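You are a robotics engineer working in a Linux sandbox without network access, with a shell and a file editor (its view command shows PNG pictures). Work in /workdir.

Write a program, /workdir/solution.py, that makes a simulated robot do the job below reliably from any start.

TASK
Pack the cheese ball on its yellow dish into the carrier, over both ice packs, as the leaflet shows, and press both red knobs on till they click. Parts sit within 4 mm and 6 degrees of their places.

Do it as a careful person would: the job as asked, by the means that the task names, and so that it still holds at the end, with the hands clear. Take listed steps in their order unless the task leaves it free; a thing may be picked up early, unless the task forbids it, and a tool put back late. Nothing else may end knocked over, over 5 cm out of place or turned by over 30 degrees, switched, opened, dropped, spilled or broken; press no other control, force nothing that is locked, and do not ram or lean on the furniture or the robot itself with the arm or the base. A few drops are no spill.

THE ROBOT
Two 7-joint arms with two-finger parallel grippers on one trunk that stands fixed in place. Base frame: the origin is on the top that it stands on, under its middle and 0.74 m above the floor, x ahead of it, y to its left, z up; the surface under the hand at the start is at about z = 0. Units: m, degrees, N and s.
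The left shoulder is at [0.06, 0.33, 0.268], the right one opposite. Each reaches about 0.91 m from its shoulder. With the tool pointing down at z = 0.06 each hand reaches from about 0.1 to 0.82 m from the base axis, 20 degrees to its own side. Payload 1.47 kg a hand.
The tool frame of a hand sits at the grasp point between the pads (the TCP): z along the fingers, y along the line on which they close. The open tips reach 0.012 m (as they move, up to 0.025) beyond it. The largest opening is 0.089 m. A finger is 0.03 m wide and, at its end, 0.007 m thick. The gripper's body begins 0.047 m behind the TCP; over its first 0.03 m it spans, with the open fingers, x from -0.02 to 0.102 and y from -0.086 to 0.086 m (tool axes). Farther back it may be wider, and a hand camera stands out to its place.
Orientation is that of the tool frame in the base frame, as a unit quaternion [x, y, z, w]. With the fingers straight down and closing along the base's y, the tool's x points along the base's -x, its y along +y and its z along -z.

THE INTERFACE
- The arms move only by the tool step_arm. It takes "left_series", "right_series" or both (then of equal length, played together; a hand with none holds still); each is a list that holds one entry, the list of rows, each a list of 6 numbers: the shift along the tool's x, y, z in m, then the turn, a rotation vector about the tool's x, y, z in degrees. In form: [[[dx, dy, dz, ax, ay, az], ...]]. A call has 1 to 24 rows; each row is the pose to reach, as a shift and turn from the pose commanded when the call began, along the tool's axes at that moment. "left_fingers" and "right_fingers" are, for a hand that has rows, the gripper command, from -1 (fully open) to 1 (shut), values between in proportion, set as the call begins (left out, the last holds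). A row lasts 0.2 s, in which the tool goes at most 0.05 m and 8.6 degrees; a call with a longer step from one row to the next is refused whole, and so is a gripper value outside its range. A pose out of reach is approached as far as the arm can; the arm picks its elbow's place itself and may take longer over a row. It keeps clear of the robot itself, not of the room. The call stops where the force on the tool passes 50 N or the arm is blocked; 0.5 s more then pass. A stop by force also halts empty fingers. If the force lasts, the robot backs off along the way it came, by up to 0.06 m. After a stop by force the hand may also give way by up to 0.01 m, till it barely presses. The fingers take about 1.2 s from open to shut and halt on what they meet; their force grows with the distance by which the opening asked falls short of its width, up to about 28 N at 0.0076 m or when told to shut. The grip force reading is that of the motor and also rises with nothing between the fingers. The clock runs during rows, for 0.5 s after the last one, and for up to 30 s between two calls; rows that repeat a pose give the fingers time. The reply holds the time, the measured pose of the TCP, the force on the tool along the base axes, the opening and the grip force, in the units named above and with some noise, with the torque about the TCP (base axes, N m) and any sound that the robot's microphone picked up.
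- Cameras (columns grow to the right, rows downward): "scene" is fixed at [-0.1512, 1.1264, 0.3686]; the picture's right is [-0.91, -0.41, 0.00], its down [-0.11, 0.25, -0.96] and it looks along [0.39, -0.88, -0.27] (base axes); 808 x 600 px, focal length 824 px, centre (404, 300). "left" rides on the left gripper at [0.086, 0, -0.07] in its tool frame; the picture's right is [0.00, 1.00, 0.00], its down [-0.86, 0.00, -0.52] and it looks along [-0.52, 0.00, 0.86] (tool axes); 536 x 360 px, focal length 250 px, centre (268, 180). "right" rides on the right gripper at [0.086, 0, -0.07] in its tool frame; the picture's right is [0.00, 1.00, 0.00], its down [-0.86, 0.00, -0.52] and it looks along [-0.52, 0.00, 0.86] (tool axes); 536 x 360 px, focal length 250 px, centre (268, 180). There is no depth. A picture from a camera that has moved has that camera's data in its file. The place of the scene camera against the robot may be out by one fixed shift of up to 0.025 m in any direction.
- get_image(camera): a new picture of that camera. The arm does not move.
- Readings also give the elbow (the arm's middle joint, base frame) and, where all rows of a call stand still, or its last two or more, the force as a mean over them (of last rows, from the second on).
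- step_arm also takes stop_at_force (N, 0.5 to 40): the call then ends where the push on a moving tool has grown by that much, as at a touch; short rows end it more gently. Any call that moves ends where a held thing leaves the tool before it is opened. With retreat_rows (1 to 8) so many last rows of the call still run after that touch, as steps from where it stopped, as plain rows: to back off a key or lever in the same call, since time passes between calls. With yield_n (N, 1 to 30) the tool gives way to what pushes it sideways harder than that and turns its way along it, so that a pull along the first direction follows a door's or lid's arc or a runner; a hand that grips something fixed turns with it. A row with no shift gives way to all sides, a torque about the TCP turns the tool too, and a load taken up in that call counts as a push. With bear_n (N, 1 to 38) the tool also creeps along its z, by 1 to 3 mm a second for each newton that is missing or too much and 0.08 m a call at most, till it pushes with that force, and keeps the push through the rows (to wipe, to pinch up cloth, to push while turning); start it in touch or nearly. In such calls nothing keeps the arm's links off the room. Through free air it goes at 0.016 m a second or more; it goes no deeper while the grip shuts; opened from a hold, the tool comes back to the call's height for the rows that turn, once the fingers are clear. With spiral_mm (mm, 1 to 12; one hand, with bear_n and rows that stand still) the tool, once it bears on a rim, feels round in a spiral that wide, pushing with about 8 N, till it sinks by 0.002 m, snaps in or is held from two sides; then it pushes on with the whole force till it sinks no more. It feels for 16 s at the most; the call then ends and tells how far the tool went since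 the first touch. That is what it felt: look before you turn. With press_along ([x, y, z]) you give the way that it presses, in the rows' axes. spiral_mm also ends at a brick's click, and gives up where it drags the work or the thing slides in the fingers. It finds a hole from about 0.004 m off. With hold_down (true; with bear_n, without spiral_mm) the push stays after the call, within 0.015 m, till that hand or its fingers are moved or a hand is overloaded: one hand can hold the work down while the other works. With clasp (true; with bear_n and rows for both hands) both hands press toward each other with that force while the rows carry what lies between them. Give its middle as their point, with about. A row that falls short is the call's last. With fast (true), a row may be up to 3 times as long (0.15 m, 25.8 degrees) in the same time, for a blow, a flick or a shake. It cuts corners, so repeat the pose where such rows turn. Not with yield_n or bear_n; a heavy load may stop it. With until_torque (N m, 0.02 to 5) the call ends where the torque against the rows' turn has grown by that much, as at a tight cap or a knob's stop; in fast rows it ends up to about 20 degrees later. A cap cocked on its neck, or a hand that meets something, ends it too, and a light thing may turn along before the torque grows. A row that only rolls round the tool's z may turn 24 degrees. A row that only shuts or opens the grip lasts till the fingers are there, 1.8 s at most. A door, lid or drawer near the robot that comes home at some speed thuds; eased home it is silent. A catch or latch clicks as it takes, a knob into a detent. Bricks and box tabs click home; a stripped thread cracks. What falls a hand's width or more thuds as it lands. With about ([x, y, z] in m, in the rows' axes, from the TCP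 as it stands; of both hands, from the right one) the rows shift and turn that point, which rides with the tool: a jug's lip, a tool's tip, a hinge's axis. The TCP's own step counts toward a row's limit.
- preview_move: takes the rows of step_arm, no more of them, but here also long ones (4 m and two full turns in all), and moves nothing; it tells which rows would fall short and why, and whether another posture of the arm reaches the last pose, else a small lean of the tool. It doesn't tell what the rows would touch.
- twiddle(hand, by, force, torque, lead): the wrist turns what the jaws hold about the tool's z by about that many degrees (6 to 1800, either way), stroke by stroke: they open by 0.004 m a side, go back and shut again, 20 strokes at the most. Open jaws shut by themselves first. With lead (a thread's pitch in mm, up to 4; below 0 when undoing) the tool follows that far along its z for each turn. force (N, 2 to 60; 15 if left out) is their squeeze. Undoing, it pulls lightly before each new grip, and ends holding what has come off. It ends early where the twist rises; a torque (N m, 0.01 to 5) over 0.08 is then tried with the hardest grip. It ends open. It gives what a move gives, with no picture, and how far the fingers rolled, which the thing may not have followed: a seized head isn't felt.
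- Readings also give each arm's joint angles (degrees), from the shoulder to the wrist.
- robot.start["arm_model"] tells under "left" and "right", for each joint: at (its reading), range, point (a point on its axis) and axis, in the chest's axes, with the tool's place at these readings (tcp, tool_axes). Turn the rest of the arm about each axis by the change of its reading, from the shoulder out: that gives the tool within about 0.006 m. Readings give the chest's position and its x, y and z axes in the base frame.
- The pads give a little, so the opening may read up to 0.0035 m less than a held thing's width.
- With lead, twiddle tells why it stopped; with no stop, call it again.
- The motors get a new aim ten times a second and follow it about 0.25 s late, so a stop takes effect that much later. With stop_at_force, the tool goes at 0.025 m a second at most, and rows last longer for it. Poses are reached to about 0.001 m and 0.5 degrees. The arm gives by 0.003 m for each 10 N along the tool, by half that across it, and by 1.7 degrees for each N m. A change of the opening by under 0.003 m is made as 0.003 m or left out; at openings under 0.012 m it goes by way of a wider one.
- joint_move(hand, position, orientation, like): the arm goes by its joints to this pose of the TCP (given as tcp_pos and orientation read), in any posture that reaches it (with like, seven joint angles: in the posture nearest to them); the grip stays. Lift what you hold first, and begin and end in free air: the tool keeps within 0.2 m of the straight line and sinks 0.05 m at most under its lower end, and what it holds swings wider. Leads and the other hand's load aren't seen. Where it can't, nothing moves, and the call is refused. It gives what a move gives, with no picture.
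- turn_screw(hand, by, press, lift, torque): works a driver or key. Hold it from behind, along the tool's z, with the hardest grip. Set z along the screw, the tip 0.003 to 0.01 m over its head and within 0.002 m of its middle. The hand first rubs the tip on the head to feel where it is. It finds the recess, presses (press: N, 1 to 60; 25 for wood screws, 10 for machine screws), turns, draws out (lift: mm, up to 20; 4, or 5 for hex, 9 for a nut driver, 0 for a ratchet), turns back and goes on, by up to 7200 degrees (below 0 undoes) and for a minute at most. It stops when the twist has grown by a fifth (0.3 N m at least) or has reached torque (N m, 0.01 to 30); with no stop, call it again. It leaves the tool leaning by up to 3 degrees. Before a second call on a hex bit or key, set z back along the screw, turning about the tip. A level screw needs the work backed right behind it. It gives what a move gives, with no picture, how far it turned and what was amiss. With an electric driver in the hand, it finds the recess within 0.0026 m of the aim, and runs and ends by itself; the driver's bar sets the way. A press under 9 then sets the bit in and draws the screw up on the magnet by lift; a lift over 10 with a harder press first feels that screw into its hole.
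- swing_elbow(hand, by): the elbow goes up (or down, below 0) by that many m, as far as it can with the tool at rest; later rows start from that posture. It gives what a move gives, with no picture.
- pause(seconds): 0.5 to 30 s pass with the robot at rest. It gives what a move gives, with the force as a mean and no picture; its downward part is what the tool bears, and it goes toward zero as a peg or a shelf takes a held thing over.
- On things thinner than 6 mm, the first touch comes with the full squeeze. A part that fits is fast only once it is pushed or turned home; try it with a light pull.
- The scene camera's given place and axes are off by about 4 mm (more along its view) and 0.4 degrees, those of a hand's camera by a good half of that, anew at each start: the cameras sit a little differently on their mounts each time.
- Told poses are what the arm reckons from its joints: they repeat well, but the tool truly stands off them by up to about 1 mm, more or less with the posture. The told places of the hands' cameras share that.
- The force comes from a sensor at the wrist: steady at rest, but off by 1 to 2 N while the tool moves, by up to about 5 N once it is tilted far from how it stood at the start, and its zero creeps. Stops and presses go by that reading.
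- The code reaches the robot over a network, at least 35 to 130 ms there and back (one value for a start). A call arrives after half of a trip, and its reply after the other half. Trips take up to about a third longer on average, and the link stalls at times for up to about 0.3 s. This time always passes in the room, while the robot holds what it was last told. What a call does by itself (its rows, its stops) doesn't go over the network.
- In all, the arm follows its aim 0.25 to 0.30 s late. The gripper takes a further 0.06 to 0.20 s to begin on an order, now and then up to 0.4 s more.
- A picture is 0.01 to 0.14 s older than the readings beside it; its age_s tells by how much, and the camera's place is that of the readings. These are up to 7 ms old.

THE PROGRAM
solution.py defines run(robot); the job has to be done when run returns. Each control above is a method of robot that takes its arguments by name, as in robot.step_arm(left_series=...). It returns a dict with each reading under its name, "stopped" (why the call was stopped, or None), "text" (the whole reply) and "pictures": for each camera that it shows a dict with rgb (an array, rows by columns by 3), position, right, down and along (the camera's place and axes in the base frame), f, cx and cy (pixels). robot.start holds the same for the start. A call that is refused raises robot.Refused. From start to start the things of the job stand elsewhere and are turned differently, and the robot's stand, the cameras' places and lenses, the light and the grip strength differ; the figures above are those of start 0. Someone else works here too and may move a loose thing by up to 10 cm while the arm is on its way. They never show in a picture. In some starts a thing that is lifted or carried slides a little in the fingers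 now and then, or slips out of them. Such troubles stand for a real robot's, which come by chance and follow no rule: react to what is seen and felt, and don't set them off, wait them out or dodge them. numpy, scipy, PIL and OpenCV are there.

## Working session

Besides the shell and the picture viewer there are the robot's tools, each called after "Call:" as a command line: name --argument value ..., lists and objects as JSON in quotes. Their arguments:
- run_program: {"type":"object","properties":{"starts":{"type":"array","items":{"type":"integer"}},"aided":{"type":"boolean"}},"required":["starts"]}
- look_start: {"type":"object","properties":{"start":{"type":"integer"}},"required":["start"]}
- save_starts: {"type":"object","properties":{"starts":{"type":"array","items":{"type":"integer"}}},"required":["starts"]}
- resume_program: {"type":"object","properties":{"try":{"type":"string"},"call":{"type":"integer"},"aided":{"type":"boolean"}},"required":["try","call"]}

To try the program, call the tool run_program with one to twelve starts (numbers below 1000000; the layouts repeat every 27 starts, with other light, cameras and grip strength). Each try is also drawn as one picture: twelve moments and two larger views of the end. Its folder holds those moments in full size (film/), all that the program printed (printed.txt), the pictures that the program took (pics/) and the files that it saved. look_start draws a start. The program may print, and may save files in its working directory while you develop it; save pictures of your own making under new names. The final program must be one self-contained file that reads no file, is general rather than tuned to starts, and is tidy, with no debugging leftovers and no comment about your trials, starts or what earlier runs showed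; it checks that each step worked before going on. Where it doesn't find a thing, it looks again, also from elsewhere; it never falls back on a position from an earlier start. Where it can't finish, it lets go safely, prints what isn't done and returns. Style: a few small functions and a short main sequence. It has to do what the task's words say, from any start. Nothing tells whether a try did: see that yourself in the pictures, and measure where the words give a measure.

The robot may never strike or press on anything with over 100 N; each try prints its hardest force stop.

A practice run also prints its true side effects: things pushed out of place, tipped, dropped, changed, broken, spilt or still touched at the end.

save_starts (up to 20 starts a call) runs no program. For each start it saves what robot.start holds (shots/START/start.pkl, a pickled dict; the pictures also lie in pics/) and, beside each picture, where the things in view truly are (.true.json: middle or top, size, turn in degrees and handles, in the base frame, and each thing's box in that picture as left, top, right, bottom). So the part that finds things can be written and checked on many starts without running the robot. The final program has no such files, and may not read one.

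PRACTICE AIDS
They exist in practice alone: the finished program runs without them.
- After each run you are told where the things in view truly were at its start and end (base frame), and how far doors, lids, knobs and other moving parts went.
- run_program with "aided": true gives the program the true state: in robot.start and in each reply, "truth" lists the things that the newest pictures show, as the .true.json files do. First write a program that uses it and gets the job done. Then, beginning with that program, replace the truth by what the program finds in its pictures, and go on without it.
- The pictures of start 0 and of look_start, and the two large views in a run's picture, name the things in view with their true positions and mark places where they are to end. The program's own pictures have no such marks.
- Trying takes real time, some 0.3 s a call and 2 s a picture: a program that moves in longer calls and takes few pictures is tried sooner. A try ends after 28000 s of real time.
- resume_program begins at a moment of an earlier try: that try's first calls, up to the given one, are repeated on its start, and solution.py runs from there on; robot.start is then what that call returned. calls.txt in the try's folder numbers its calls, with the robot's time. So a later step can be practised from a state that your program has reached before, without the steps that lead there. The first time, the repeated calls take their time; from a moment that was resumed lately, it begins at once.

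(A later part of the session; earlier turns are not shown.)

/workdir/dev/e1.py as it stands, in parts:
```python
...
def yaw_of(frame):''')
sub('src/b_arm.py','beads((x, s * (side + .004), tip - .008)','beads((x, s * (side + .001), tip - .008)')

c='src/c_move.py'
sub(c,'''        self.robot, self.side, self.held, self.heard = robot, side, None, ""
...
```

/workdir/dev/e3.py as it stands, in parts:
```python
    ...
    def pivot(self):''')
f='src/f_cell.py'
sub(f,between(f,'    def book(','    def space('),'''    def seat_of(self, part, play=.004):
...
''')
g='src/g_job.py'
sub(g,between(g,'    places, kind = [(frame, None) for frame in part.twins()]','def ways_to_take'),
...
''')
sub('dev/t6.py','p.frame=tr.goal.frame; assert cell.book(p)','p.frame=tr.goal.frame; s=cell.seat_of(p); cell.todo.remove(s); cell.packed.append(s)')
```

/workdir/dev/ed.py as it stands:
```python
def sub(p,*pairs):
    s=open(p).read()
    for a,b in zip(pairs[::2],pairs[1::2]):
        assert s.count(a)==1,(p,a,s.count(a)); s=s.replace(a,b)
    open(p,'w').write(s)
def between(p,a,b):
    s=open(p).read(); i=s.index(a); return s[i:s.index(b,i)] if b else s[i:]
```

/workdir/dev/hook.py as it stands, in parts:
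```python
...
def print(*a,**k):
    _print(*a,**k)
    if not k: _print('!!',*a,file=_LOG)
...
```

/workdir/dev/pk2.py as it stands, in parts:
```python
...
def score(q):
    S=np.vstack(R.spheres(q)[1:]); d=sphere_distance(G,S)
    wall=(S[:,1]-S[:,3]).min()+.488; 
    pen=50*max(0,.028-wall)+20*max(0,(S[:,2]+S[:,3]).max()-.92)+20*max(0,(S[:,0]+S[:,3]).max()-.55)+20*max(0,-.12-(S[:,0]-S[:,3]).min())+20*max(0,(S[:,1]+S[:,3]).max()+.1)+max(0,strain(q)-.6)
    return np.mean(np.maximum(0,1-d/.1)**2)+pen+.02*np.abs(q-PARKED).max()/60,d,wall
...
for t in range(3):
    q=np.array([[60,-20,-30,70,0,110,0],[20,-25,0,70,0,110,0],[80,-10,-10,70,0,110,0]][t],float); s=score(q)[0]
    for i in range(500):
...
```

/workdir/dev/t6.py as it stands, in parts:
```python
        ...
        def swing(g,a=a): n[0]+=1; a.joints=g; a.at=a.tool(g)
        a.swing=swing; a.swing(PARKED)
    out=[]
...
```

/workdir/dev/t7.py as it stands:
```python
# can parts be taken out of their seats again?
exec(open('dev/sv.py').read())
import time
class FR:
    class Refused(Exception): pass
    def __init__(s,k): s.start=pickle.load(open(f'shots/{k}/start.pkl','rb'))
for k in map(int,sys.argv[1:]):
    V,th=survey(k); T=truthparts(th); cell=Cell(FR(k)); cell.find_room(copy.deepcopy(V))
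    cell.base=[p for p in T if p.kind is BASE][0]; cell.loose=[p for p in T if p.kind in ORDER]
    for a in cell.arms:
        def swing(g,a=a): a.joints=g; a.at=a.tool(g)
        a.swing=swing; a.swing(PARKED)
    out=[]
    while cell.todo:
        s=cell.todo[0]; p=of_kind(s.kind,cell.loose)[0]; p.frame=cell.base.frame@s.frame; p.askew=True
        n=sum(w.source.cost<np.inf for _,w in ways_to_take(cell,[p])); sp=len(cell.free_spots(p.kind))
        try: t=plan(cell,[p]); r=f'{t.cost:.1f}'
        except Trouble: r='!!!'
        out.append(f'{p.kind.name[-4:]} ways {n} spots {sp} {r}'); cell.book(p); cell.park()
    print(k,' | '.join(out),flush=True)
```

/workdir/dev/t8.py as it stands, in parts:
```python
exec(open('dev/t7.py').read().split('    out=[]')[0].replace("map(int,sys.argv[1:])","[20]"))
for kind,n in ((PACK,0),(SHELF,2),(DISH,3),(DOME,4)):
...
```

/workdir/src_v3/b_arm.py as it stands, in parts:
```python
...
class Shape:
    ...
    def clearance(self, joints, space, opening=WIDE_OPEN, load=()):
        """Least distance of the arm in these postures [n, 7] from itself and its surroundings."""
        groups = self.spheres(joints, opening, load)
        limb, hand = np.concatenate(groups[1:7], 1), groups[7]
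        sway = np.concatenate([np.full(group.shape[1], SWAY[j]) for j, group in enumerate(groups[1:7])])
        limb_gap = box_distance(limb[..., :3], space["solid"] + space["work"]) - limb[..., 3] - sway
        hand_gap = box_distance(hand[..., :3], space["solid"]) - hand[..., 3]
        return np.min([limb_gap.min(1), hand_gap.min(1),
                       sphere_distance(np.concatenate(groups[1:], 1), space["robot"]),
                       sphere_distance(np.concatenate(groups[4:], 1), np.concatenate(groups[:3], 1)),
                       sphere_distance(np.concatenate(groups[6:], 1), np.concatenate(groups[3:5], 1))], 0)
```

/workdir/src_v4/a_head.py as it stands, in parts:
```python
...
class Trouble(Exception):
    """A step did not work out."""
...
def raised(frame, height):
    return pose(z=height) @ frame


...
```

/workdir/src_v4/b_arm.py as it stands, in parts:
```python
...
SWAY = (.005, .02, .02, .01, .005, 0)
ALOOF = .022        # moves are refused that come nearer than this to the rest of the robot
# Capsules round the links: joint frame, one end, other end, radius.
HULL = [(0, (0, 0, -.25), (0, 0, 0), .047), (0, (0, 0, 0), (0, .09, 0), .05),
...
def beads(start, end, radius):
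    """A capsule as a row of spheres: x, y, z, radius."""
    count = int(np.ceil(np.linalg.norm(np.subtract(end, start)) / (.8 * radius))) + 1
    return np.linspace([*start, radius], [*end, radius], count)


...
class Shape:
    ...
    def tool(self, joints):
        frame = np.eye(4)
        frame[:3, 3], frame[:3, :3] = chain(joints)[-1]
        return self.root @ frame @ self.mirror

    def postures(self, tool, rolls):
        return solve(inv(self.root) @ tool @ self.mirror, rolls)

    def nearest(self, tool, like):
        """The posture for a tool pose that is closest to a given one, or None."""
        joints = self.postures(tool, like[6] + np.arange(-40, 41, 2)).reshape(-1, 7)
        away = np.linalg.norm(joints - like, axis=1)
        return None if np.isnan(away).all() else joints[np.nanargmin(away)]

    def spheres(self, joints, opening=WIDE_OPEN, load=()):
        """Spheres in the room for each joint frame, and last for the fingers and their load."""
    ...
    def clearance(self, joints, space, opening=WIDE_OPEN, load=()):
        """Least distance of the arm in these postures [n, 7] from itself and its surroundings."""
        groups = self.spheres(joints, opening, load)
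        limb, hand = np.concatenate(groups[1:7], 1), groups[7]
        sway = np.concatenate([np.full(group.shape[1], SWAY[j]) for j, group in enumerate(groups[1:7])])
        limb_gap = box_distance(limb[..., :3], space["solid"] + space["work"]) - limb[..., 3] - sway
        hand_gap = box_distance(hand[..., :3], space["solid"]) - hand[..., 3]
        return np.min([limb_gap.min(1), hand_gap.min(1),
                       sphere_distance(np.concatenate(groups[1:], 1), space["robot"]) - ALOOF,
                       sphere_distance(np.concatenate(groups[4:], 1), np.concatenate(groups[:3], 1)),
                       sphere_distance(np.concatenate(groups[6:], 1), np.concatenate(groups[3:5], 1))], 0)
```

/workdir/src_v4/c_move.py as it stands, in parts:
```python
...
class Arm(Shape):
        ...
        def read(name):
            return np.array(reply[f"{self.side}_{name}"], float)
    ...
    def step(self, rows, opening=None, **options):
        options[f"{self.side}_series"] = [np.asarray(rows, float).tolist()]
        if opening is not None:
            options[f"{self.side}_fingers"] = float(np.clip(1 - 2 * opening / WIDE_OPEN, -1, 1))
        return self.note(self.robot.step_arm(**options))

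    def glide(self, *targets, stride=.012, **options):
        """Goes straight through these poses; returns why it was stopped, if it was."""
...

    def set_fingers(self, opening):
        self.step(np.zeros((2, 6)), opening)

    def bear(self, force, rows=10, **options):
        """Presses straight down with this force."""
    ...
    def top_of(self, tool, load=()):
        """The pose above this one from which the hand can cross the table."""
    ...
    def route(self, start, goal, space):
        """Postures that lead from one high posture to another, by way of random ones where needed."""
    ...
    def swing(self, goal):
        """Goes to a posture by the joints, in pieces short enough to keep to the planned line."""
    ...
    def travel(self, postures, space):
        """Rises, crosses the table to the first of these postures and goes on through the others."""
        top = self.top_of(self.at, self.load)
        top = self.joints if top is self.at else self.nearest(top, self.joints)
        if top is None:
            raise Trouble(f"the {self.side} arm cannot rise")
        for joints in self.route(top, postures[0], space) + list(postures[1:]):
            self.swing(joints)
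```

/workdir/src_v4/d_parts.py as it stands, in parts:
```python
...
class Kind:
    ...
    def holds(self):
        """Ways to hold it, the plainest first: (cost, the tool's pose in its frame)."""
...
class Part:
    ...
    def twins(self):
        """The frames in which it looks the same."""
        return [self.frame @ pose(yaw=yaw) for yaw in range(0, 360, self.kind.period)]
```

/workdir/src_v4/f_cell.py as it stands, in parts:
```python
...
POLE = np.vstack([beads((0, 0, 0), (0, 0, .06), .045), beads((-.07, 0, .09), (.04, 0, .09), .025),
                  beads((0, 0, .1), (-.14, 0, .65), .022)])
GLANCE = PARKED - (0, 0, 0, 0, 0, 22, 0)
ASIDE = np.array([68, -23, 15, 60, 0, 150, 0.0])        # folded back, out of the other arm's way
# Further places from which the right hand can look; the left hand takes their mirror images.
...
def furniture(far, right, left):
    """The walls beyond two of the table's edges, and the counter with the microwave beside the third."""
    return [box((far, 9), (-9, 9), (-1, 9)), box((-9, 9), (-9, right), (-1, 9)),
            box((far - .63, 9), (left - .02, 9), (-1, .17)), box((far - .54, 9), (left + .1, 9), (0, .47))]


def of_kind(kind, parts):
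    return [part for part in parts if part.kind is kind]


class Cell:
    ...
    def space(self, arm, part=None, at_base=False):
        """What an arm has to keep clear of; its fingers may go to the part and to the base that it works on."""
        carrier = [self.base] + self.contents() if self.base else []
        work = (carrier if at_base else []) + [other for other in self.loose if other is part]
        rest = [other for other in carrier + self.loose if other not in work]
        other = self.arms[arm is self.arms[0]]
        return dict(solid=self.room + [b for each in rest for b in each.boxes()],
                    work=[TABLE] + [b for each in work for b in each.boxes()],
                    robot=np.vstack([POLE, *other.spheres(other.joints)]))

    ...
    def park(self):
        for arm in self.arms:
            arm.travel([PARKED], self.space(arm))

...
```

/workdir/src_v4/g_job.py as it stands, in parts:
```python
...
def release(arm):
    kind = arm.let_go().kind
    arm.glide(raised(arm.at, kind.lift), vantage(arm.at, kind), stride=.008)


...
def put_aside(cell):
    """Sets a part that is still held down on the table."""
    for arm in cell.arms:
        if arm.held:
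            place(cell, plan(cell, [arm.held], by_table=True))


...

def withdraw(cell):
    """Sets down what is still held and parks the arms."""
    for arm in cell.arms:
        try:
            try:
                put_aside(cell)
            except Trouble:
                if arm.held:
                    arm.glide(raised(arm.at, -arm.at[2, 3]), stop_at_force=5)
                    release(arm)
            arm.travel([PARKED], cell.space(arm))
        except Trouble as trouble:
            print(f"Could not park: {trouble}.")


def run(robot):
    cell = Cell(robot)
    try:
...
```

```bash
cd /workdir; python - <<'E'
import sys; sys.path.insert(0,'dev')
from ed import sub,between
sub('src/c_move.py','''    def set_fingers(self, opening):
        self.step(np.zeros((2, 6)), opening)
''','''    def set_fingers(self, opening):
        if self.step(np.zeros((2, 6)), opening):        # a jolt halts the fingers
            self.step(np.zeros((2, 6)), opening)
''','''        """Rises, crosses the table to the first of these postures and goes on through the others."""
''','''        """Rises, crosses the table to the first of these postures and feels its way down to the last."""
''','''        for joints in self.route(top, postures[0], space) + list(postures[1:]):
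            self.swing(joints)
''','''        for joints in self.route(top, postures[0], space):
            self.swing(joints)
        top, goal = self.at, self.tool(postures[-1])
        if gap(top, goal)[0] > .005 and self.glide(goal, stop_at_force=8):
            self.glide(top)
            raise Trouble(f"the {self.side} hand met something on its way down")
''')
sub('src/f_cell.py',between('src/f_cell.py','    """The walls beyond two','def of_kind'),'''    """The walls along two of the table's edges, and the counter with the microwave beside the third."""
    return [box((far - .015, 9), (-9, 9), (-1, 9)), box((-9, 9), (-9, right + .015), (-1, 9)),
            box((far - .63, 9), (left - .02, 9), (-1, .17)), box((far - .54, 9), (left + .1, 9), (0, .47))]


''')
sub('src/g_job.py',between('src/g_job.py','def withdraw','def run'),'''def withdraw(cell):
    """Sets down what is still held, on a free spot or else right below the hand, and parks the arms."""
    for attempt in range(4):
        try:
            for arm in cell.arms:
                if arm.held and attempt > 1:
                    arm.glide(raised(arm.at, -arm.at[2, 3]), stop_at_force=5)
                    release(arm)
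            put_aside(cell)
            cell.park()
            return
        except Trouble as trouble:
            print(f"Trying again: {trouble}.")
    print("The arms could not be parked.")


''')
sub('dev/t6.py',"a.swing=swing; a.swing(PARKED)","""def glide(t,a=a,**k): a.joints=a.nearest(t,a.joints); a.at=t; n[0]+=1
        a.swing=swing; a.glide=glide; a.swing(PARKED)""")
E
(python dev/t6.py $(seq 0 13) > /tmp/a.txt &  python dev/t6.py $(seq 14 26) > /tmp/b.txt; wait); cat /tmp/a.txt /tmp/b.txt | grep -E '!!!|>T|/[2-9]\.|Error' | cut -c1-170; cat /tmp/a.txt /tmp/b.txt | wc -l
```

```text
2 pack:r-0/0.6/1 pack:l30/2.9/6 helf:r-0/0.3/1 dish:r-10/0.7/1 dome:l10/0.1/1 knob:r-10/1.6/1 knob>T:r-30/1.7/1 knob:l-10/0.8/1 29s
4 pack:r-0/0.3/2 pack:l-10/0.9/1 helf:l-0/0.1/1 dish:l-10/0.6/1 dome:l-0/0.4/1 knob:l-10/0.8/2 knob:r-10/4.8/5 17s
6 pack:l-0/0.2/1 pack:r-10/0.8/1 helf:r-0/0.2/1 dish:r-0/0.9/2 dome:l10/0.1/2 knob:r-10/1.0/1 knob>T:r-30/1.5/1 knob:l-10/2.5/2 22s
7 pack:r-0/0.2/1 pack:l-10/2.6/2 helf:r-0/0.4/2 dish:r-10/0.9/1 dome:l10/0.1/1 knob:r-10/0.7/1 knob:r-10/0.9/2 15s
9 pack:r-0/0.1/1 pack:r10/2.3/2 helf:r10/0.5/2 dish:r-10/0.6/1 dome:l10/0.0/1 knob:l-10/0.7/2 knob:l-10/0.8/2 14s
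11 pack:l-0/0.1/1 pack:r-0/0.1/1 helf:r-0/0.1/2 dish:r-10/0.5/1 dome:r10/0.1/1 knob:r-10/2.4/1 knob:r-0/3.4/1 13s
13 pack:r-0/0.1/1 pack:r-0/0.2/1 helf:r-0/0.1/1 dish:l-20/1.2/2 dome:l10/0.1/1 knob:r-10/1.5/1 knob:r-20/2.1/1 9s
14 pack:r-0/0.2/1 pack:l10/2.3/3 helf:r-0/0.1/1 dish:l-10/0.6/1 dome:l10/0.1/1 knob:r-10/0.7/1 knob:r-20/1.3/2 18s
20 pack:r-0/0.2/1 pack:r-10/2.0/3 helf:r-0/0.0/1 dish:r-0/1.0/1 dome:l10/0.1/1 knob:l-10/0.9/1 knob:r-20/1.0/4 14s
22 pack:r-10/0.5/2 pack:l-10/0.9/1 helf:l-0/0.1/3 !!! the dish cannot be brought to its place 5s
26 pack:r-0/0.1/1 pack:l-0/0.2/2 helf:r-0/0.0/1 dish:r-10/0.6/1 dome:l20/0.5/2 knob:l-10/0.8/2 knob:r-10/2.7/1 12s
27
```

```bash
cd /workdir; cat > dev/t9.py <<'E'
exec(open('dev/t7.py').read().split('    out=[]')[0].replace("map(int,sys.argv[1:])","[22]"))
print(cell.edges,[a.clearance(ASIDE[None],cell.space(a)) for a in cell.arms])
for a in cell.arms: a.swing(ASIDE)
p=of_kind(DISH,cell.loose)[0]; cell.loose=[q for q in cell.loose if ORDER.index(q.kind)>=2]
for a in cell.arms:
  for c,hold in DISH.holds():
    for fr in p.twins():
        tool=fr@hold; hover=raised(tool,.08); top=a.top_of(hover,DISH.beads(inv(hold))); sp=cell.space(a,p); row=[]
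        for t in (tool,hover,top):
            q=a.postures(t,ROLLS).reshape(-1,7); q=q[~np.isnan(q).any(1)]
            if not len(q): row.append('none'); continue
            far=np.array([[9,9,9,.01]])
            row.append(f"{1000*a.clearance(q,sp,.035).max():.0f} (no robot {1000*a.clearance(q,dict(sp,robot=far),.035).max():.0f}, pole {1000*a.clearance(q,dict(solid=[TABLE],work=[],robot=POLE),.035).max():.0f})")
        print(a.side,round(c,1),np.round(tool[:2,3],3),row)
E
python dev/t9.py
```

```text
(np.float64(0.736), np.float64(-0.488), np.float64(0.6920000000000001)) [array([0.06]), array([0.003])]
left 0.0 [ 0.128 -0.212] ['4 (no robot 16, pole 28)', '4 (no robot 81, pole 77)', '6 (no robot 81, pole 77)']
left 0.0 [ 0.094 -0.088] ['-23 (no robot 16, pole -23)', '28 (no robot 82, pole 28)', '52 (no robot 82, pole 52)']
left 0.4 [ 0.129 -0.216] ['-3 (no robot 30, pole 29)', '-4 (no robot 81, pole 77)', '3 (no robot 80, pole 77)']
left 0.4 [ 0.093 -0.084] ['-34 (no robot 30, pole -34)', '22 (no robot 82, pole 22)', '46 (no robot 82, pole 46)']
left 0.8 [ 0.13 -0.22] ['-16 (no robot 43, pole 30)', '-17 (no robot 80, pole 77)', '-2 (no robot 80, pole 77)']
left 0.8 [ 0.092 -0.08 ] ['-36 (no robot 43, pole -36)', '17 (no robot 75, pole 17)', '40 (no robot 82, pole 40)']
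left 1.2 [ 0.131 -0.224] ['-24 (no robot 54, pole 31)', '-24 (no robot 79, pole 76)', '-8 (no robot 77, pole 77)']
left 1.2 [ 0.091 -0.076] ['none', '7 (no robot 73, pole 7)', '36 (no robot 80, pole 36)']
right 0.0 [ 0.128 -0.212] ['none', 'none', 'none']
right 0.0 [ 0.094 -0.088] ['-23 (no robot 6, pole -23)', '-26 (no robot -26, pole 28)', '-34 (no robot -34, pole 52)']
right 0.4 [ 0.129 -0.216] ['none', 'none', 'none']
right 0.4 [ 0.093 -0.084] ['-34 (no robot 28, pole -34)', '20 (no robot 24, pole 22)', '9 (no robot 9, pole 46)']
right 0.8 [ 0.13 -0.22] ['none', 'none', 'none']
right 0.8 [ 0.092 -0.08 ] ['-36 (no robot 43, pole -36)', '16 (no robot 51, pole 17)', '17 (no robot 50, pole 40)']
right 1.2 [ 0.131 -0.224] ['none', 'none', 'none']
right 1.2 [ 0.091 -0.076] ['-27 (no robot 54, pole -27)', '7 (no robot 73, pole 7)', '22 (no robot 73, pole 36)']
```

```bash
cd /workdir; sed -i 's/\.028-wall/.052-wall/; s/\[\[60,-20,-30,70,0,110,0\],\[20,-25,0,70,0,110,0\],\[80,-10,-10,70,0,110,0\]\]/[[68,-20,15,60,0,150,0],[55,-22,25,60,0,150,0],[70,-18,35,60,0,150,0]]/' dev/pk2.py; python dev/pk2.py
```

```text
3610 [0.011 0.023 0.039 0.05  0.061]
0.328027593115554
[ 57. -20.  17.  58.   0. 163.   0.] 0.114 [0.018 0.03  0.036 0.074 0.101] 0.053 [ 0.052 -0.237  0.618] [ 0.018 -0.366  0.561]
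[ 66. -18.   8.  57.   0. 160.   0.] 0.096 [0.031 0.041 0.049 0.071 0.097] 0.054 [ 0.076 -0.223  0.619] [ 0.037 -0.364  0.563]
[ 80. -17.  26.  56.   0. 161.   0.] 0.086 [0.041 0.055 0.057 0.075 0.098] 0.053 [-0.013 -0.229  0.615] [ 0.03  -0.366  0.562]
```

```bash
cd /workdir; python - <<'E'
import sys; sys.path.insert(0,'dev')
from ed import sub,between
sub('src/f_cell.py','np.array([68, -23, 15, 60, 0, 150, 0.0])','np.array([80, -17, 22, 56, 0, 155, 0.0])',
'''        other = self.arms[arm is self.arms[0]]
''','''        other = self.arms[arm is self.arms[0]]
        column, *limbs = other.spheres(other.joints)
''','''                    robot=np.vstack([POLE, *other.spheres(other.joints)]))''',
'''                    robot=np.vstack([np.vstack([POLE, column]) + (0, 0, 0, .01), np.vstack(limbs) + (0, 0, 0, ALOOF)]))''',
'''GLANCE = ''','''ALOOF = .022        # a move that comes nearer than this to the other arm's limbs is refused
GLANCE = ''')
sub('src/b_arm.py','space["robot"]) - ALOOF,','space["robot"]),','''ALOOF = .022        # moves are refused that come nearer than this to the rest of the robot
''','')
E
python dev/t9.py | head -4
(python dev/t6.py $(seq 0 13) > /tmp/a.txt &  python dev/t6.py $(seq 14 26) > /tmp/b.txt; wait); cat /tmp/a.txt /tmp/b.txt | grep -E '!!!|>T|/[2-9]\.|Error|^22' | cut -c1-170; cat /tmp/a.txt /tmp/b.txt | wc -l
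```

```text
(np.float64(0.736), np.float64(-0.488), np.float64(0.6920000000000001)) [array([0.053]), array([0.017])]
left 0.0 [ 0.128 -0.212] ['16 (no robot 16, pole 28)', '16 (no robot 81, pole 77)', '18 (no robot 81, pole 77)']
left 0.0 [ 0.094 -0.088] ['-11 (no robot 16, pole -1)', '40 (no robot 82, pole 50)', '64 (no robot 82, pole 74)']
left 0.4 [ 0.129 -0.216] ['9 (no robot 30, pole 29)', '8 (no robot 81, pole 77)', '15 (no robot 80, pole 77)']
2 pack:r-0/0.3/1 pack:l30/2.9/6 helf:r-0/0.3/1 dish:r-10/0.7/1 dome:l10/0.1/1 knob:r-10/1.6/1 knob>T:r-30/1.7/1 knob:l-10/0.8/1 32s
4 pack:r-0/0.3/2 pack:l-10/0.9/1 helf:l-0/0.1/1 dish:l-10/0.6/1 dome:l-0/0.4/1 knob:l-10/0.8/2 knob:r-10/4.5/4 12s
6 pack:l-0/0.2/1 pack:r-10/0.6/1 helf:r-0/0.2/1 dish:r-0/0.9/2 dome:l10/0.1/2 knob:r-10/1.0/1 knob:l-0/3.1/3 10s
7 pack:r-0/0.2/1 pack:l-0/2.0/1 helf:r-0/0.4/2 dish:r-10/0.9/1 dome:l10/0.1/1 knob:r-10/0.7/1 knob:r-10/0.9/2 11s
11 pack:l-0/0.1/1 pack:r-0/0.1/1 helf:r-0/0.1/2 dish:r-10/0.5/1 dome:r10/0.1/1 knob:r-10/2.4/1 knob:r-0/3.4/1 15s
13 pack:r-0/0.1/1 pack:r-0/0.2/1 helf:r-0/0.1/1 dish:l-20/1.2/2 dome:l10/0.1/1 knob:r-10/1.5/1 knob:r-20/2.1/1 8s
22 pack:r-10/0.5/2 pack:l-10/0.9/1 helf:l-0/0.1/3 dish:l-0/1.0/2 dome:l10/0.1/2 knob:l-10/1.1/1 knob:l-10/1.6/1 13s
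26 pack:r-0/0.1/1 pack:l-0/0.2/2 helf:r-0/0.0/1 dish:r-10/0.6/1 dome:l20/0.5/2 knob:l-10/0.8/2 knob:r-10/2.7/1 15s
27
```

```bash
cd /workdir; (JIG=100 timeout 570 python dev/t6.py $(seq 0 13) > /tmp/a.txt &  JIG=100 timeout 570 python dev/t6.py $(seq 14 26) > /tmp/b.txt; wait); cat /tmp/a.txt /tmp/b.txt | grep -E '!!!|>T|Error' | cut -c1-190; cat /tmp/a.txt /tmp/b.txt | wc -l
```

```text
6 pack:l-0/0.2/1 pack:r-30/4.5/2 helf:r-10/0.6/1 dish:r-10/0.8/1 dome:l10/0.2/2 knob:r-20/0.9/1 knob>T:r-10/0.5/1 knob:l-20/1.5/1 22s
11 pack:l-0/0.2/1 pack:r-0/0.3/1 helf:r-0/0.1/2 dish:r-10/0.5/1 dome:l10/0.1/4 knob:r-10/0.8/1 !!! the knob cannot be brought to its place 77s
18 pack:l-0/0.2/1 pack:r-10/0.7/1 helf:r10/0.6/1 !!! the dish cannot be brought to its place 3s
22 pack:r-0/0.1/1 pack:l-10/1.3/1 helf:l-0/0.1/3 !!! the dish cannot be brought to its place 5s
27
```

```bash
cd /workdir; ls; wc -l src/*.py; cat dev/mk.sh; cat src/a_head.py src/b_arm.py
```

```text
__pycache__
dev
pics
runs
shots
solution.py
src
src_v0
src_v1
src_v2
src_v3
src_v4
start0
   82 src/a_head.py
  149 src/b_arm.py
  204 src/c_move.py
  162 src/d_parts.py
  265 src/e_see.py
  195 src/f_cell.py
  361 src/g_job.py
 1418 total
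#!/bin/bash
# mk.sh [dev [drops-dict]]
cd /workdir; if [ "$1" = dev ]; then cat src/[a-g]_*.py dev/hook.py > solution.py; else cat src/[a-g]_*.py > solution.py; fi
if [ -n "$2" ]; then echo "_DROPS=$2" >> solution.py; cat dev/drop.py >> solution.py; fi
python -m py_compile solution.py && wc -l solution.py
"""Packs the cheese ball carrier: two ice packs, shelf, dish, dome and two knobs."""
import copy
import heapq
import itertools
from dataclasses import dataclass, replace

import cv2
import numpy as np
from scipy.ndimage import maximum_filter1d
from scipy.spatial.transform import Rotation


class Trouble(Exception):
    """A step did not work out."""


class Slip(Trouble):
    """A part has fallen out of the fingers."""


# ---------------------------------------------------------------- poses

def turn(axis, degrees):
    """Rotation matrices about a coordinate axis, for any array of angles."""
    angle = np.radians(degrees)
    i, j = (axis + 1) % 3, (axis + 2) % 3
    matrix = np.zeros(np.shape(angle) + (3, 3))
    matrix[..., axis, axis] = 1
    matrix[..., i, i] = matrix[..., j, j] = np.cos(angle)
    matrix[..., j, i] = np.sin(angle)
    matrix[..., i, j] = -np.sin(angle)
    return matrix


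def pose(x=0.0, y=0.0, z=0.0, yaw=0.0, pitch=0.0, roll=0.0):
    matrix = np.eye(4)
    matrix[:3, :3] = turn(2, yaw) @ turn(1, pitch) @ turn(0, roll)
    matrix[:3, 3] = x, y, z
    return matrix


def nudge(step):
    """The pose for a shift (m) and a rotation vector (rad)."""
    matrix = pose(*step[:3])
    matrix[:3, :3] = Rotation.from_rotvec(step[3:]).as_matrix()
    return matrix


def carry(frame, points):
    return np.asarray(points, float) @ frame[:3, :3].T + frame[:3, 3]


def raised(frame, height):
    return pose(z=height) @ frame


def tilt_of(frame):
    return np.degrees(np.arccos(np.clip(frame[2, 2], -1, 1)))


def yaw_of(frame):
    return np.degrees(np.arctan2(frame[1, 0], frame[0, 0]))


def wrap(degrees, period=360.0):
    return (degrees + period / 2) % period - period / 2


def apart(a, b):
    """The distance between two poses as seen from above."""
    return np.hypot(*(a - b)[:2, 3])


def gap(a, b):
    """Distance (m) and angle (degrees) between two poses."""
    angle = Rotation.from_matrix(a[:3, :3].T @ b[:3, :3]).magnitude()
    return np.linalg.norm(a[:3, 3] - b[:3, 3]), np.degrees(angle)


inv = np.linalg.inv
DOWN = pose(pitch=180)


# ---------------------------------------------------------------- the arm's shape

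# The right arm's chain; the left arm is its mirror image.
LINKS = np.array([[0, 0, 0], [0, 0, 0], [0, 0, 0], [.0525, 0, .293], [-.0775, 0, .3425],
                  [0, 0, 0], [-.076, 0, .247]])
# The joints are kept within these angles, where the arm is not twisted round itself.
LOW = np.array([-130, -75, -110, 23, -85, 2, -175])
HIGH = np.array([140, 90, 110, 181, 85, 170, 175])
PARKED = np.array([80, 8, -80, 50, 0, 128, 0.0])
WIDE_OPEN = .089
# How far the links from the upper arm to the hand may stand off the posture that was asked for.
SWAY = (.005, .02, .02, .01, .005, 0)
# Capsules round the links: joint frame, one end, other end, radius.
HULL = [(0, (0, 0, -.25), (0, 0, 0), .047), (0, (0, 0, 0), (0, .09, 0), .05),
        (1, (0, .09, 0), (0, .085, .11), .048), (1, (0, .085, .11), (0, 0, .12), .048),
        (2, (0, 0, .12), (0, 0, .2), .048), (2, (0, 0, .2), (.0525, 0, .293), .046),
        (2, (.0525, 0, .293), (.0525, -.08, .293), .046),
        (3, (0, -.08, 0), (-.0775, -.07, .08), .042), (3, (-.0775, -.07, .08), (-.0775, 0, .09), .042),
        (3, (-.0775, 0, .09), (-.0775, 0, .19), .042),
        (4, (0, 0, -.15), (0, -.06, -.07), .033), (4, (0, -.06, -.07), (0, -.06, 0), .035),
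        (5, (0, -.04, 0), (0, .025, 0), .041), (5, (0, 0, 0), (-.076, 0, 0), .041),
        (5, (-.076, 0, 0), (-.076, 0, .09), .041),
        (6, (0, -.015, -.125), (0, .015, -.125), .039), (6, (0, -.025, -.092), (0, .025, -.092), .03),
        (6, (.04, 0, -.105), (.086, 0, -.07), .012), (6, (.087, -.004, -.07), (.087, .004, -.07), .019)]


def beads(start, end, radius):
    """A capsule as a row of spheres: x, y, z, radius."""
    count = int(np.ceil(np.linalg.norm(np.subtract(end, start)) / (.8 * radius))) + 1
    return np.linspace([*start, radius], [*end, radius], count)


def tip_reach(opening):
    """How far the fingertips reach beyond the TCP at this opening."""
    return np.sqrt(.055 ** 2 - (opening / 2 - .009) ** 2) - .030


def chain(joints):
    """Origins and axes of the seven joint frames, seen from the shoulder; the last is the tool."""
    place, axes, frames = np.zeros(3), np.eye(3), []
    for j, link in enumerate(LINKS):
        place = place + axes @ link
        axes = axes @ turn(1 if j % 2 else 2, joints[..., j] + 180 * (j == 6))
        frames.append((place, axes))
    return frames


def solve(tool, rolls):
    """Joint angles [roll, branch, 7] for a tool pose seen from the shoulder; NaN if there are none."""
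    rolls = np.asarray(rolls, float)
    hand = tool[:3, :3] @ turn(2, -rolls - 180)
    wrist = tool[:3, 3] - hand @ LINKS[6]
    upper, fore = LINKS[3], LINKS[4]
    bend = (np.sum(wrist ** 2, 1) - upper @ upper - fore @ fore) / (
        2 * np.linalg.norm(upper) * np.linalg.norm(fore))
    found = []
    with np.errstate(invalid="ignore"):
        q4 = np.degrees(np.arccos(bend) + np.arctan(upper[0] / upper[2]) - np.arctan(fore[0] / fore[2]))
        in_fore = turn(1, -q4) @ upper + fore
        in_hand = np.einsum("nij,ni->nj", hand, wrist)
        swing = np.arccos(in_fore[:, 2] / np.hypot(in_hand[:, 0], in_hand[:, 2]))
    for sign in (1, -1):
        q6 = np.degrees(sign * swing - np.arctan2(in_hand[:, 0], in_hand[:, 2]))
        bent = np.einsum("nij,nj->ni", turn(1, q6), in_hand)
        q5 = np.degrees(np.arctan2(0, in_fore[:, 0]) - np.arctan2(bent[:, 1], bent[:, 0]))
        m = hand @ turn(1, -q6) @ turn(2, -q5) @ turn(1, -q4)
        q1, q3 = np.degrees([np.arctan2(m[:, 1, 2], m[:, 0, 2]), np.arctan2(m[:, 2, 1], -m[:, 2, 0])])
        q2 = np.degrees(np.arccos(np.clip(m[:, 2, 2], -1, 1)))
        found += [[q1, q2, q3, q4, q5, q6, rolls], [q1 + 180, -q2, q3 + 180, q4, q5, q6, rolls]]
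    joints = wrap(np.transpose(found, (2, 0, 1)))
    joints[~np.all((joints > LOW + 4) & (joints < HIGH - 4), axis=2)] = np.nan
    return joints


def strain(joints):
    """How awkward postures are: twisted, nearly stretched or folded, or close to a joint's end."""
    room = np.minimum(joints - LOW, HIGH - joints)
    return (np.sum(np.maximum(0, 1 - room / 25) ** 2, -1) + np.maximum(0, 1 - (joints[..., 3] - 23) / 30) ** 2
            + np.sum((joints[..., [0, 2, 4]] / [250, 130, 180]) ** 2, -1))


def box_distance(points, boxes):
    """Distance of each point from the nearest of the boxes (pose, half sizes)."""
    nearest = np.full(points.shape[:-1], np.inf)
    for frame, half in boxes:
        out = np.abs((points - frame[:3, 3]) @ frame[:3, :3]) - half
        inside = np.minimum(out.max(-1), 0)
        nearest = np.minimum(nearest, np.sqrt(np.sum(np.maximum(out, 0) ** 2, -1)) + inside)
    return nearest


def sphere_distance(a, b):
    """Least distance between two sets of spheres [..., n, 4] and [..., m, 4]."""
    pa, pb = a[..., :3], np.swapaxes(b[..., :3], -1, -2)
    square = np.sum(pa ** 2, -1)[..., None] + np.sum(pb ** 2, -2)[..., None, :] - 2 * pa @ pb
    return (np.sqrt(np.maximum(square, 0)) - a[..., 3:] - b[..., None, :, 3]).min((-1, -2))


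class Shape:
    """Kinematics and collision spheres of one arm."""

    def __init__(self, side, shoulder):
        self.mirror = np.diag([1.0, 1.0 if side == "right" else -1.0, 1.0, 1.0])
        self.root = pose(*shoulder) @ self.mirror
        self.hull = [np.vstack([beads(*c[1:]) for c in HULL if c[0] == j]) for j in range(7)]

    def tool(self, joints):
        frame = np.eye(4)
        frame[:3, 3], frame[:3, :3] = chain(joints)[-1]
        return self.root @ frame @ self.mirror

    def postures(self, tool, rolls):
        return solve(inv(self.root) @ tool @ self.mirror, rolls)

    def nearest(self, tool, like):
        """The posture for a tool pose that is closest to a given one, or None."""
        joints = self.postures(tool, like[6] + np.arange(-40, 41, 2)).reshape(-1, 7)
        away = np.linalg.norm(joints - like, axis=1)
        return None if np.isnan(away).all() else joints[np.nanargmin(away)]

    def spheres(self, joints, opening=WIDE_OPEN, load=()):
        """Spheres in the room for each joint frame, and last for the fingers and their load."""
        side, tip = opening / 2, tip_reach(opening)
        knuckles = beads((0, -side - .022, -.067), (0, side + .022, -.067), .02)
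        fingers = [beads((x, s * (side + .001), tip - .008), (x, s * (side + .012), -.04), .008)
                   for x in (-.008, .008) for s in (1, -1)]
        local = [*self.hull[:6], np.vstack([self.hull[6], knuckles]),
                 np.vstack([*fingers, np.reshape(load, (-1, 4))]) @ self.mirror]
        frames = chain(joints)
        groups = []
        for (place, axes), balls in zip(frames + frames[-1:], local):
            centres = carry(self.root, place[..., None, :] + balls[:, :3] @ np.swapaxes(axes, -1, -2))
            radii = np.broadcast_to(balls[:, 3:], centres.shape[:-1] + (1,))
            groups.append(np.concatenate([centres, radii], -1))
        return groups

    def clearance(self, joints, space, opening=WIDE_OPEN, load=()):
        """Least distance of the arm in these postures [n, 7] from itself and its surroundings."""
        groups = self.spheres(joints, opening, load)
        limb, hand = np.concatenate(groups[1:7], 1), groups[7]
        sway = np.concatenate([np.full(group.shape[1], SWAY[j]) for j, group in enumerate(groups[1:7])])
        limb_gap = box_distance(limb[..., :3], space["solid"] + space["work"]) - limb[..., 3] - sway
        hand_gap = box_distance(hand[..., :3], space["solid"]) - hand[..., 3]
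        return np.min([limb_gap.min(1), hand_gap.min(1),
                       sphere_distance(np.concatenate(groups[1:], 1), space["robot"]),
                       sphere_distance(np.concatenate(groups[4:], 1), np.concatenate(groups[:3], 1)),
                       sphere_distance(np.concatenate(groups[6:], 1), np.concatenate(groups[3:5], 1))], 0)
```

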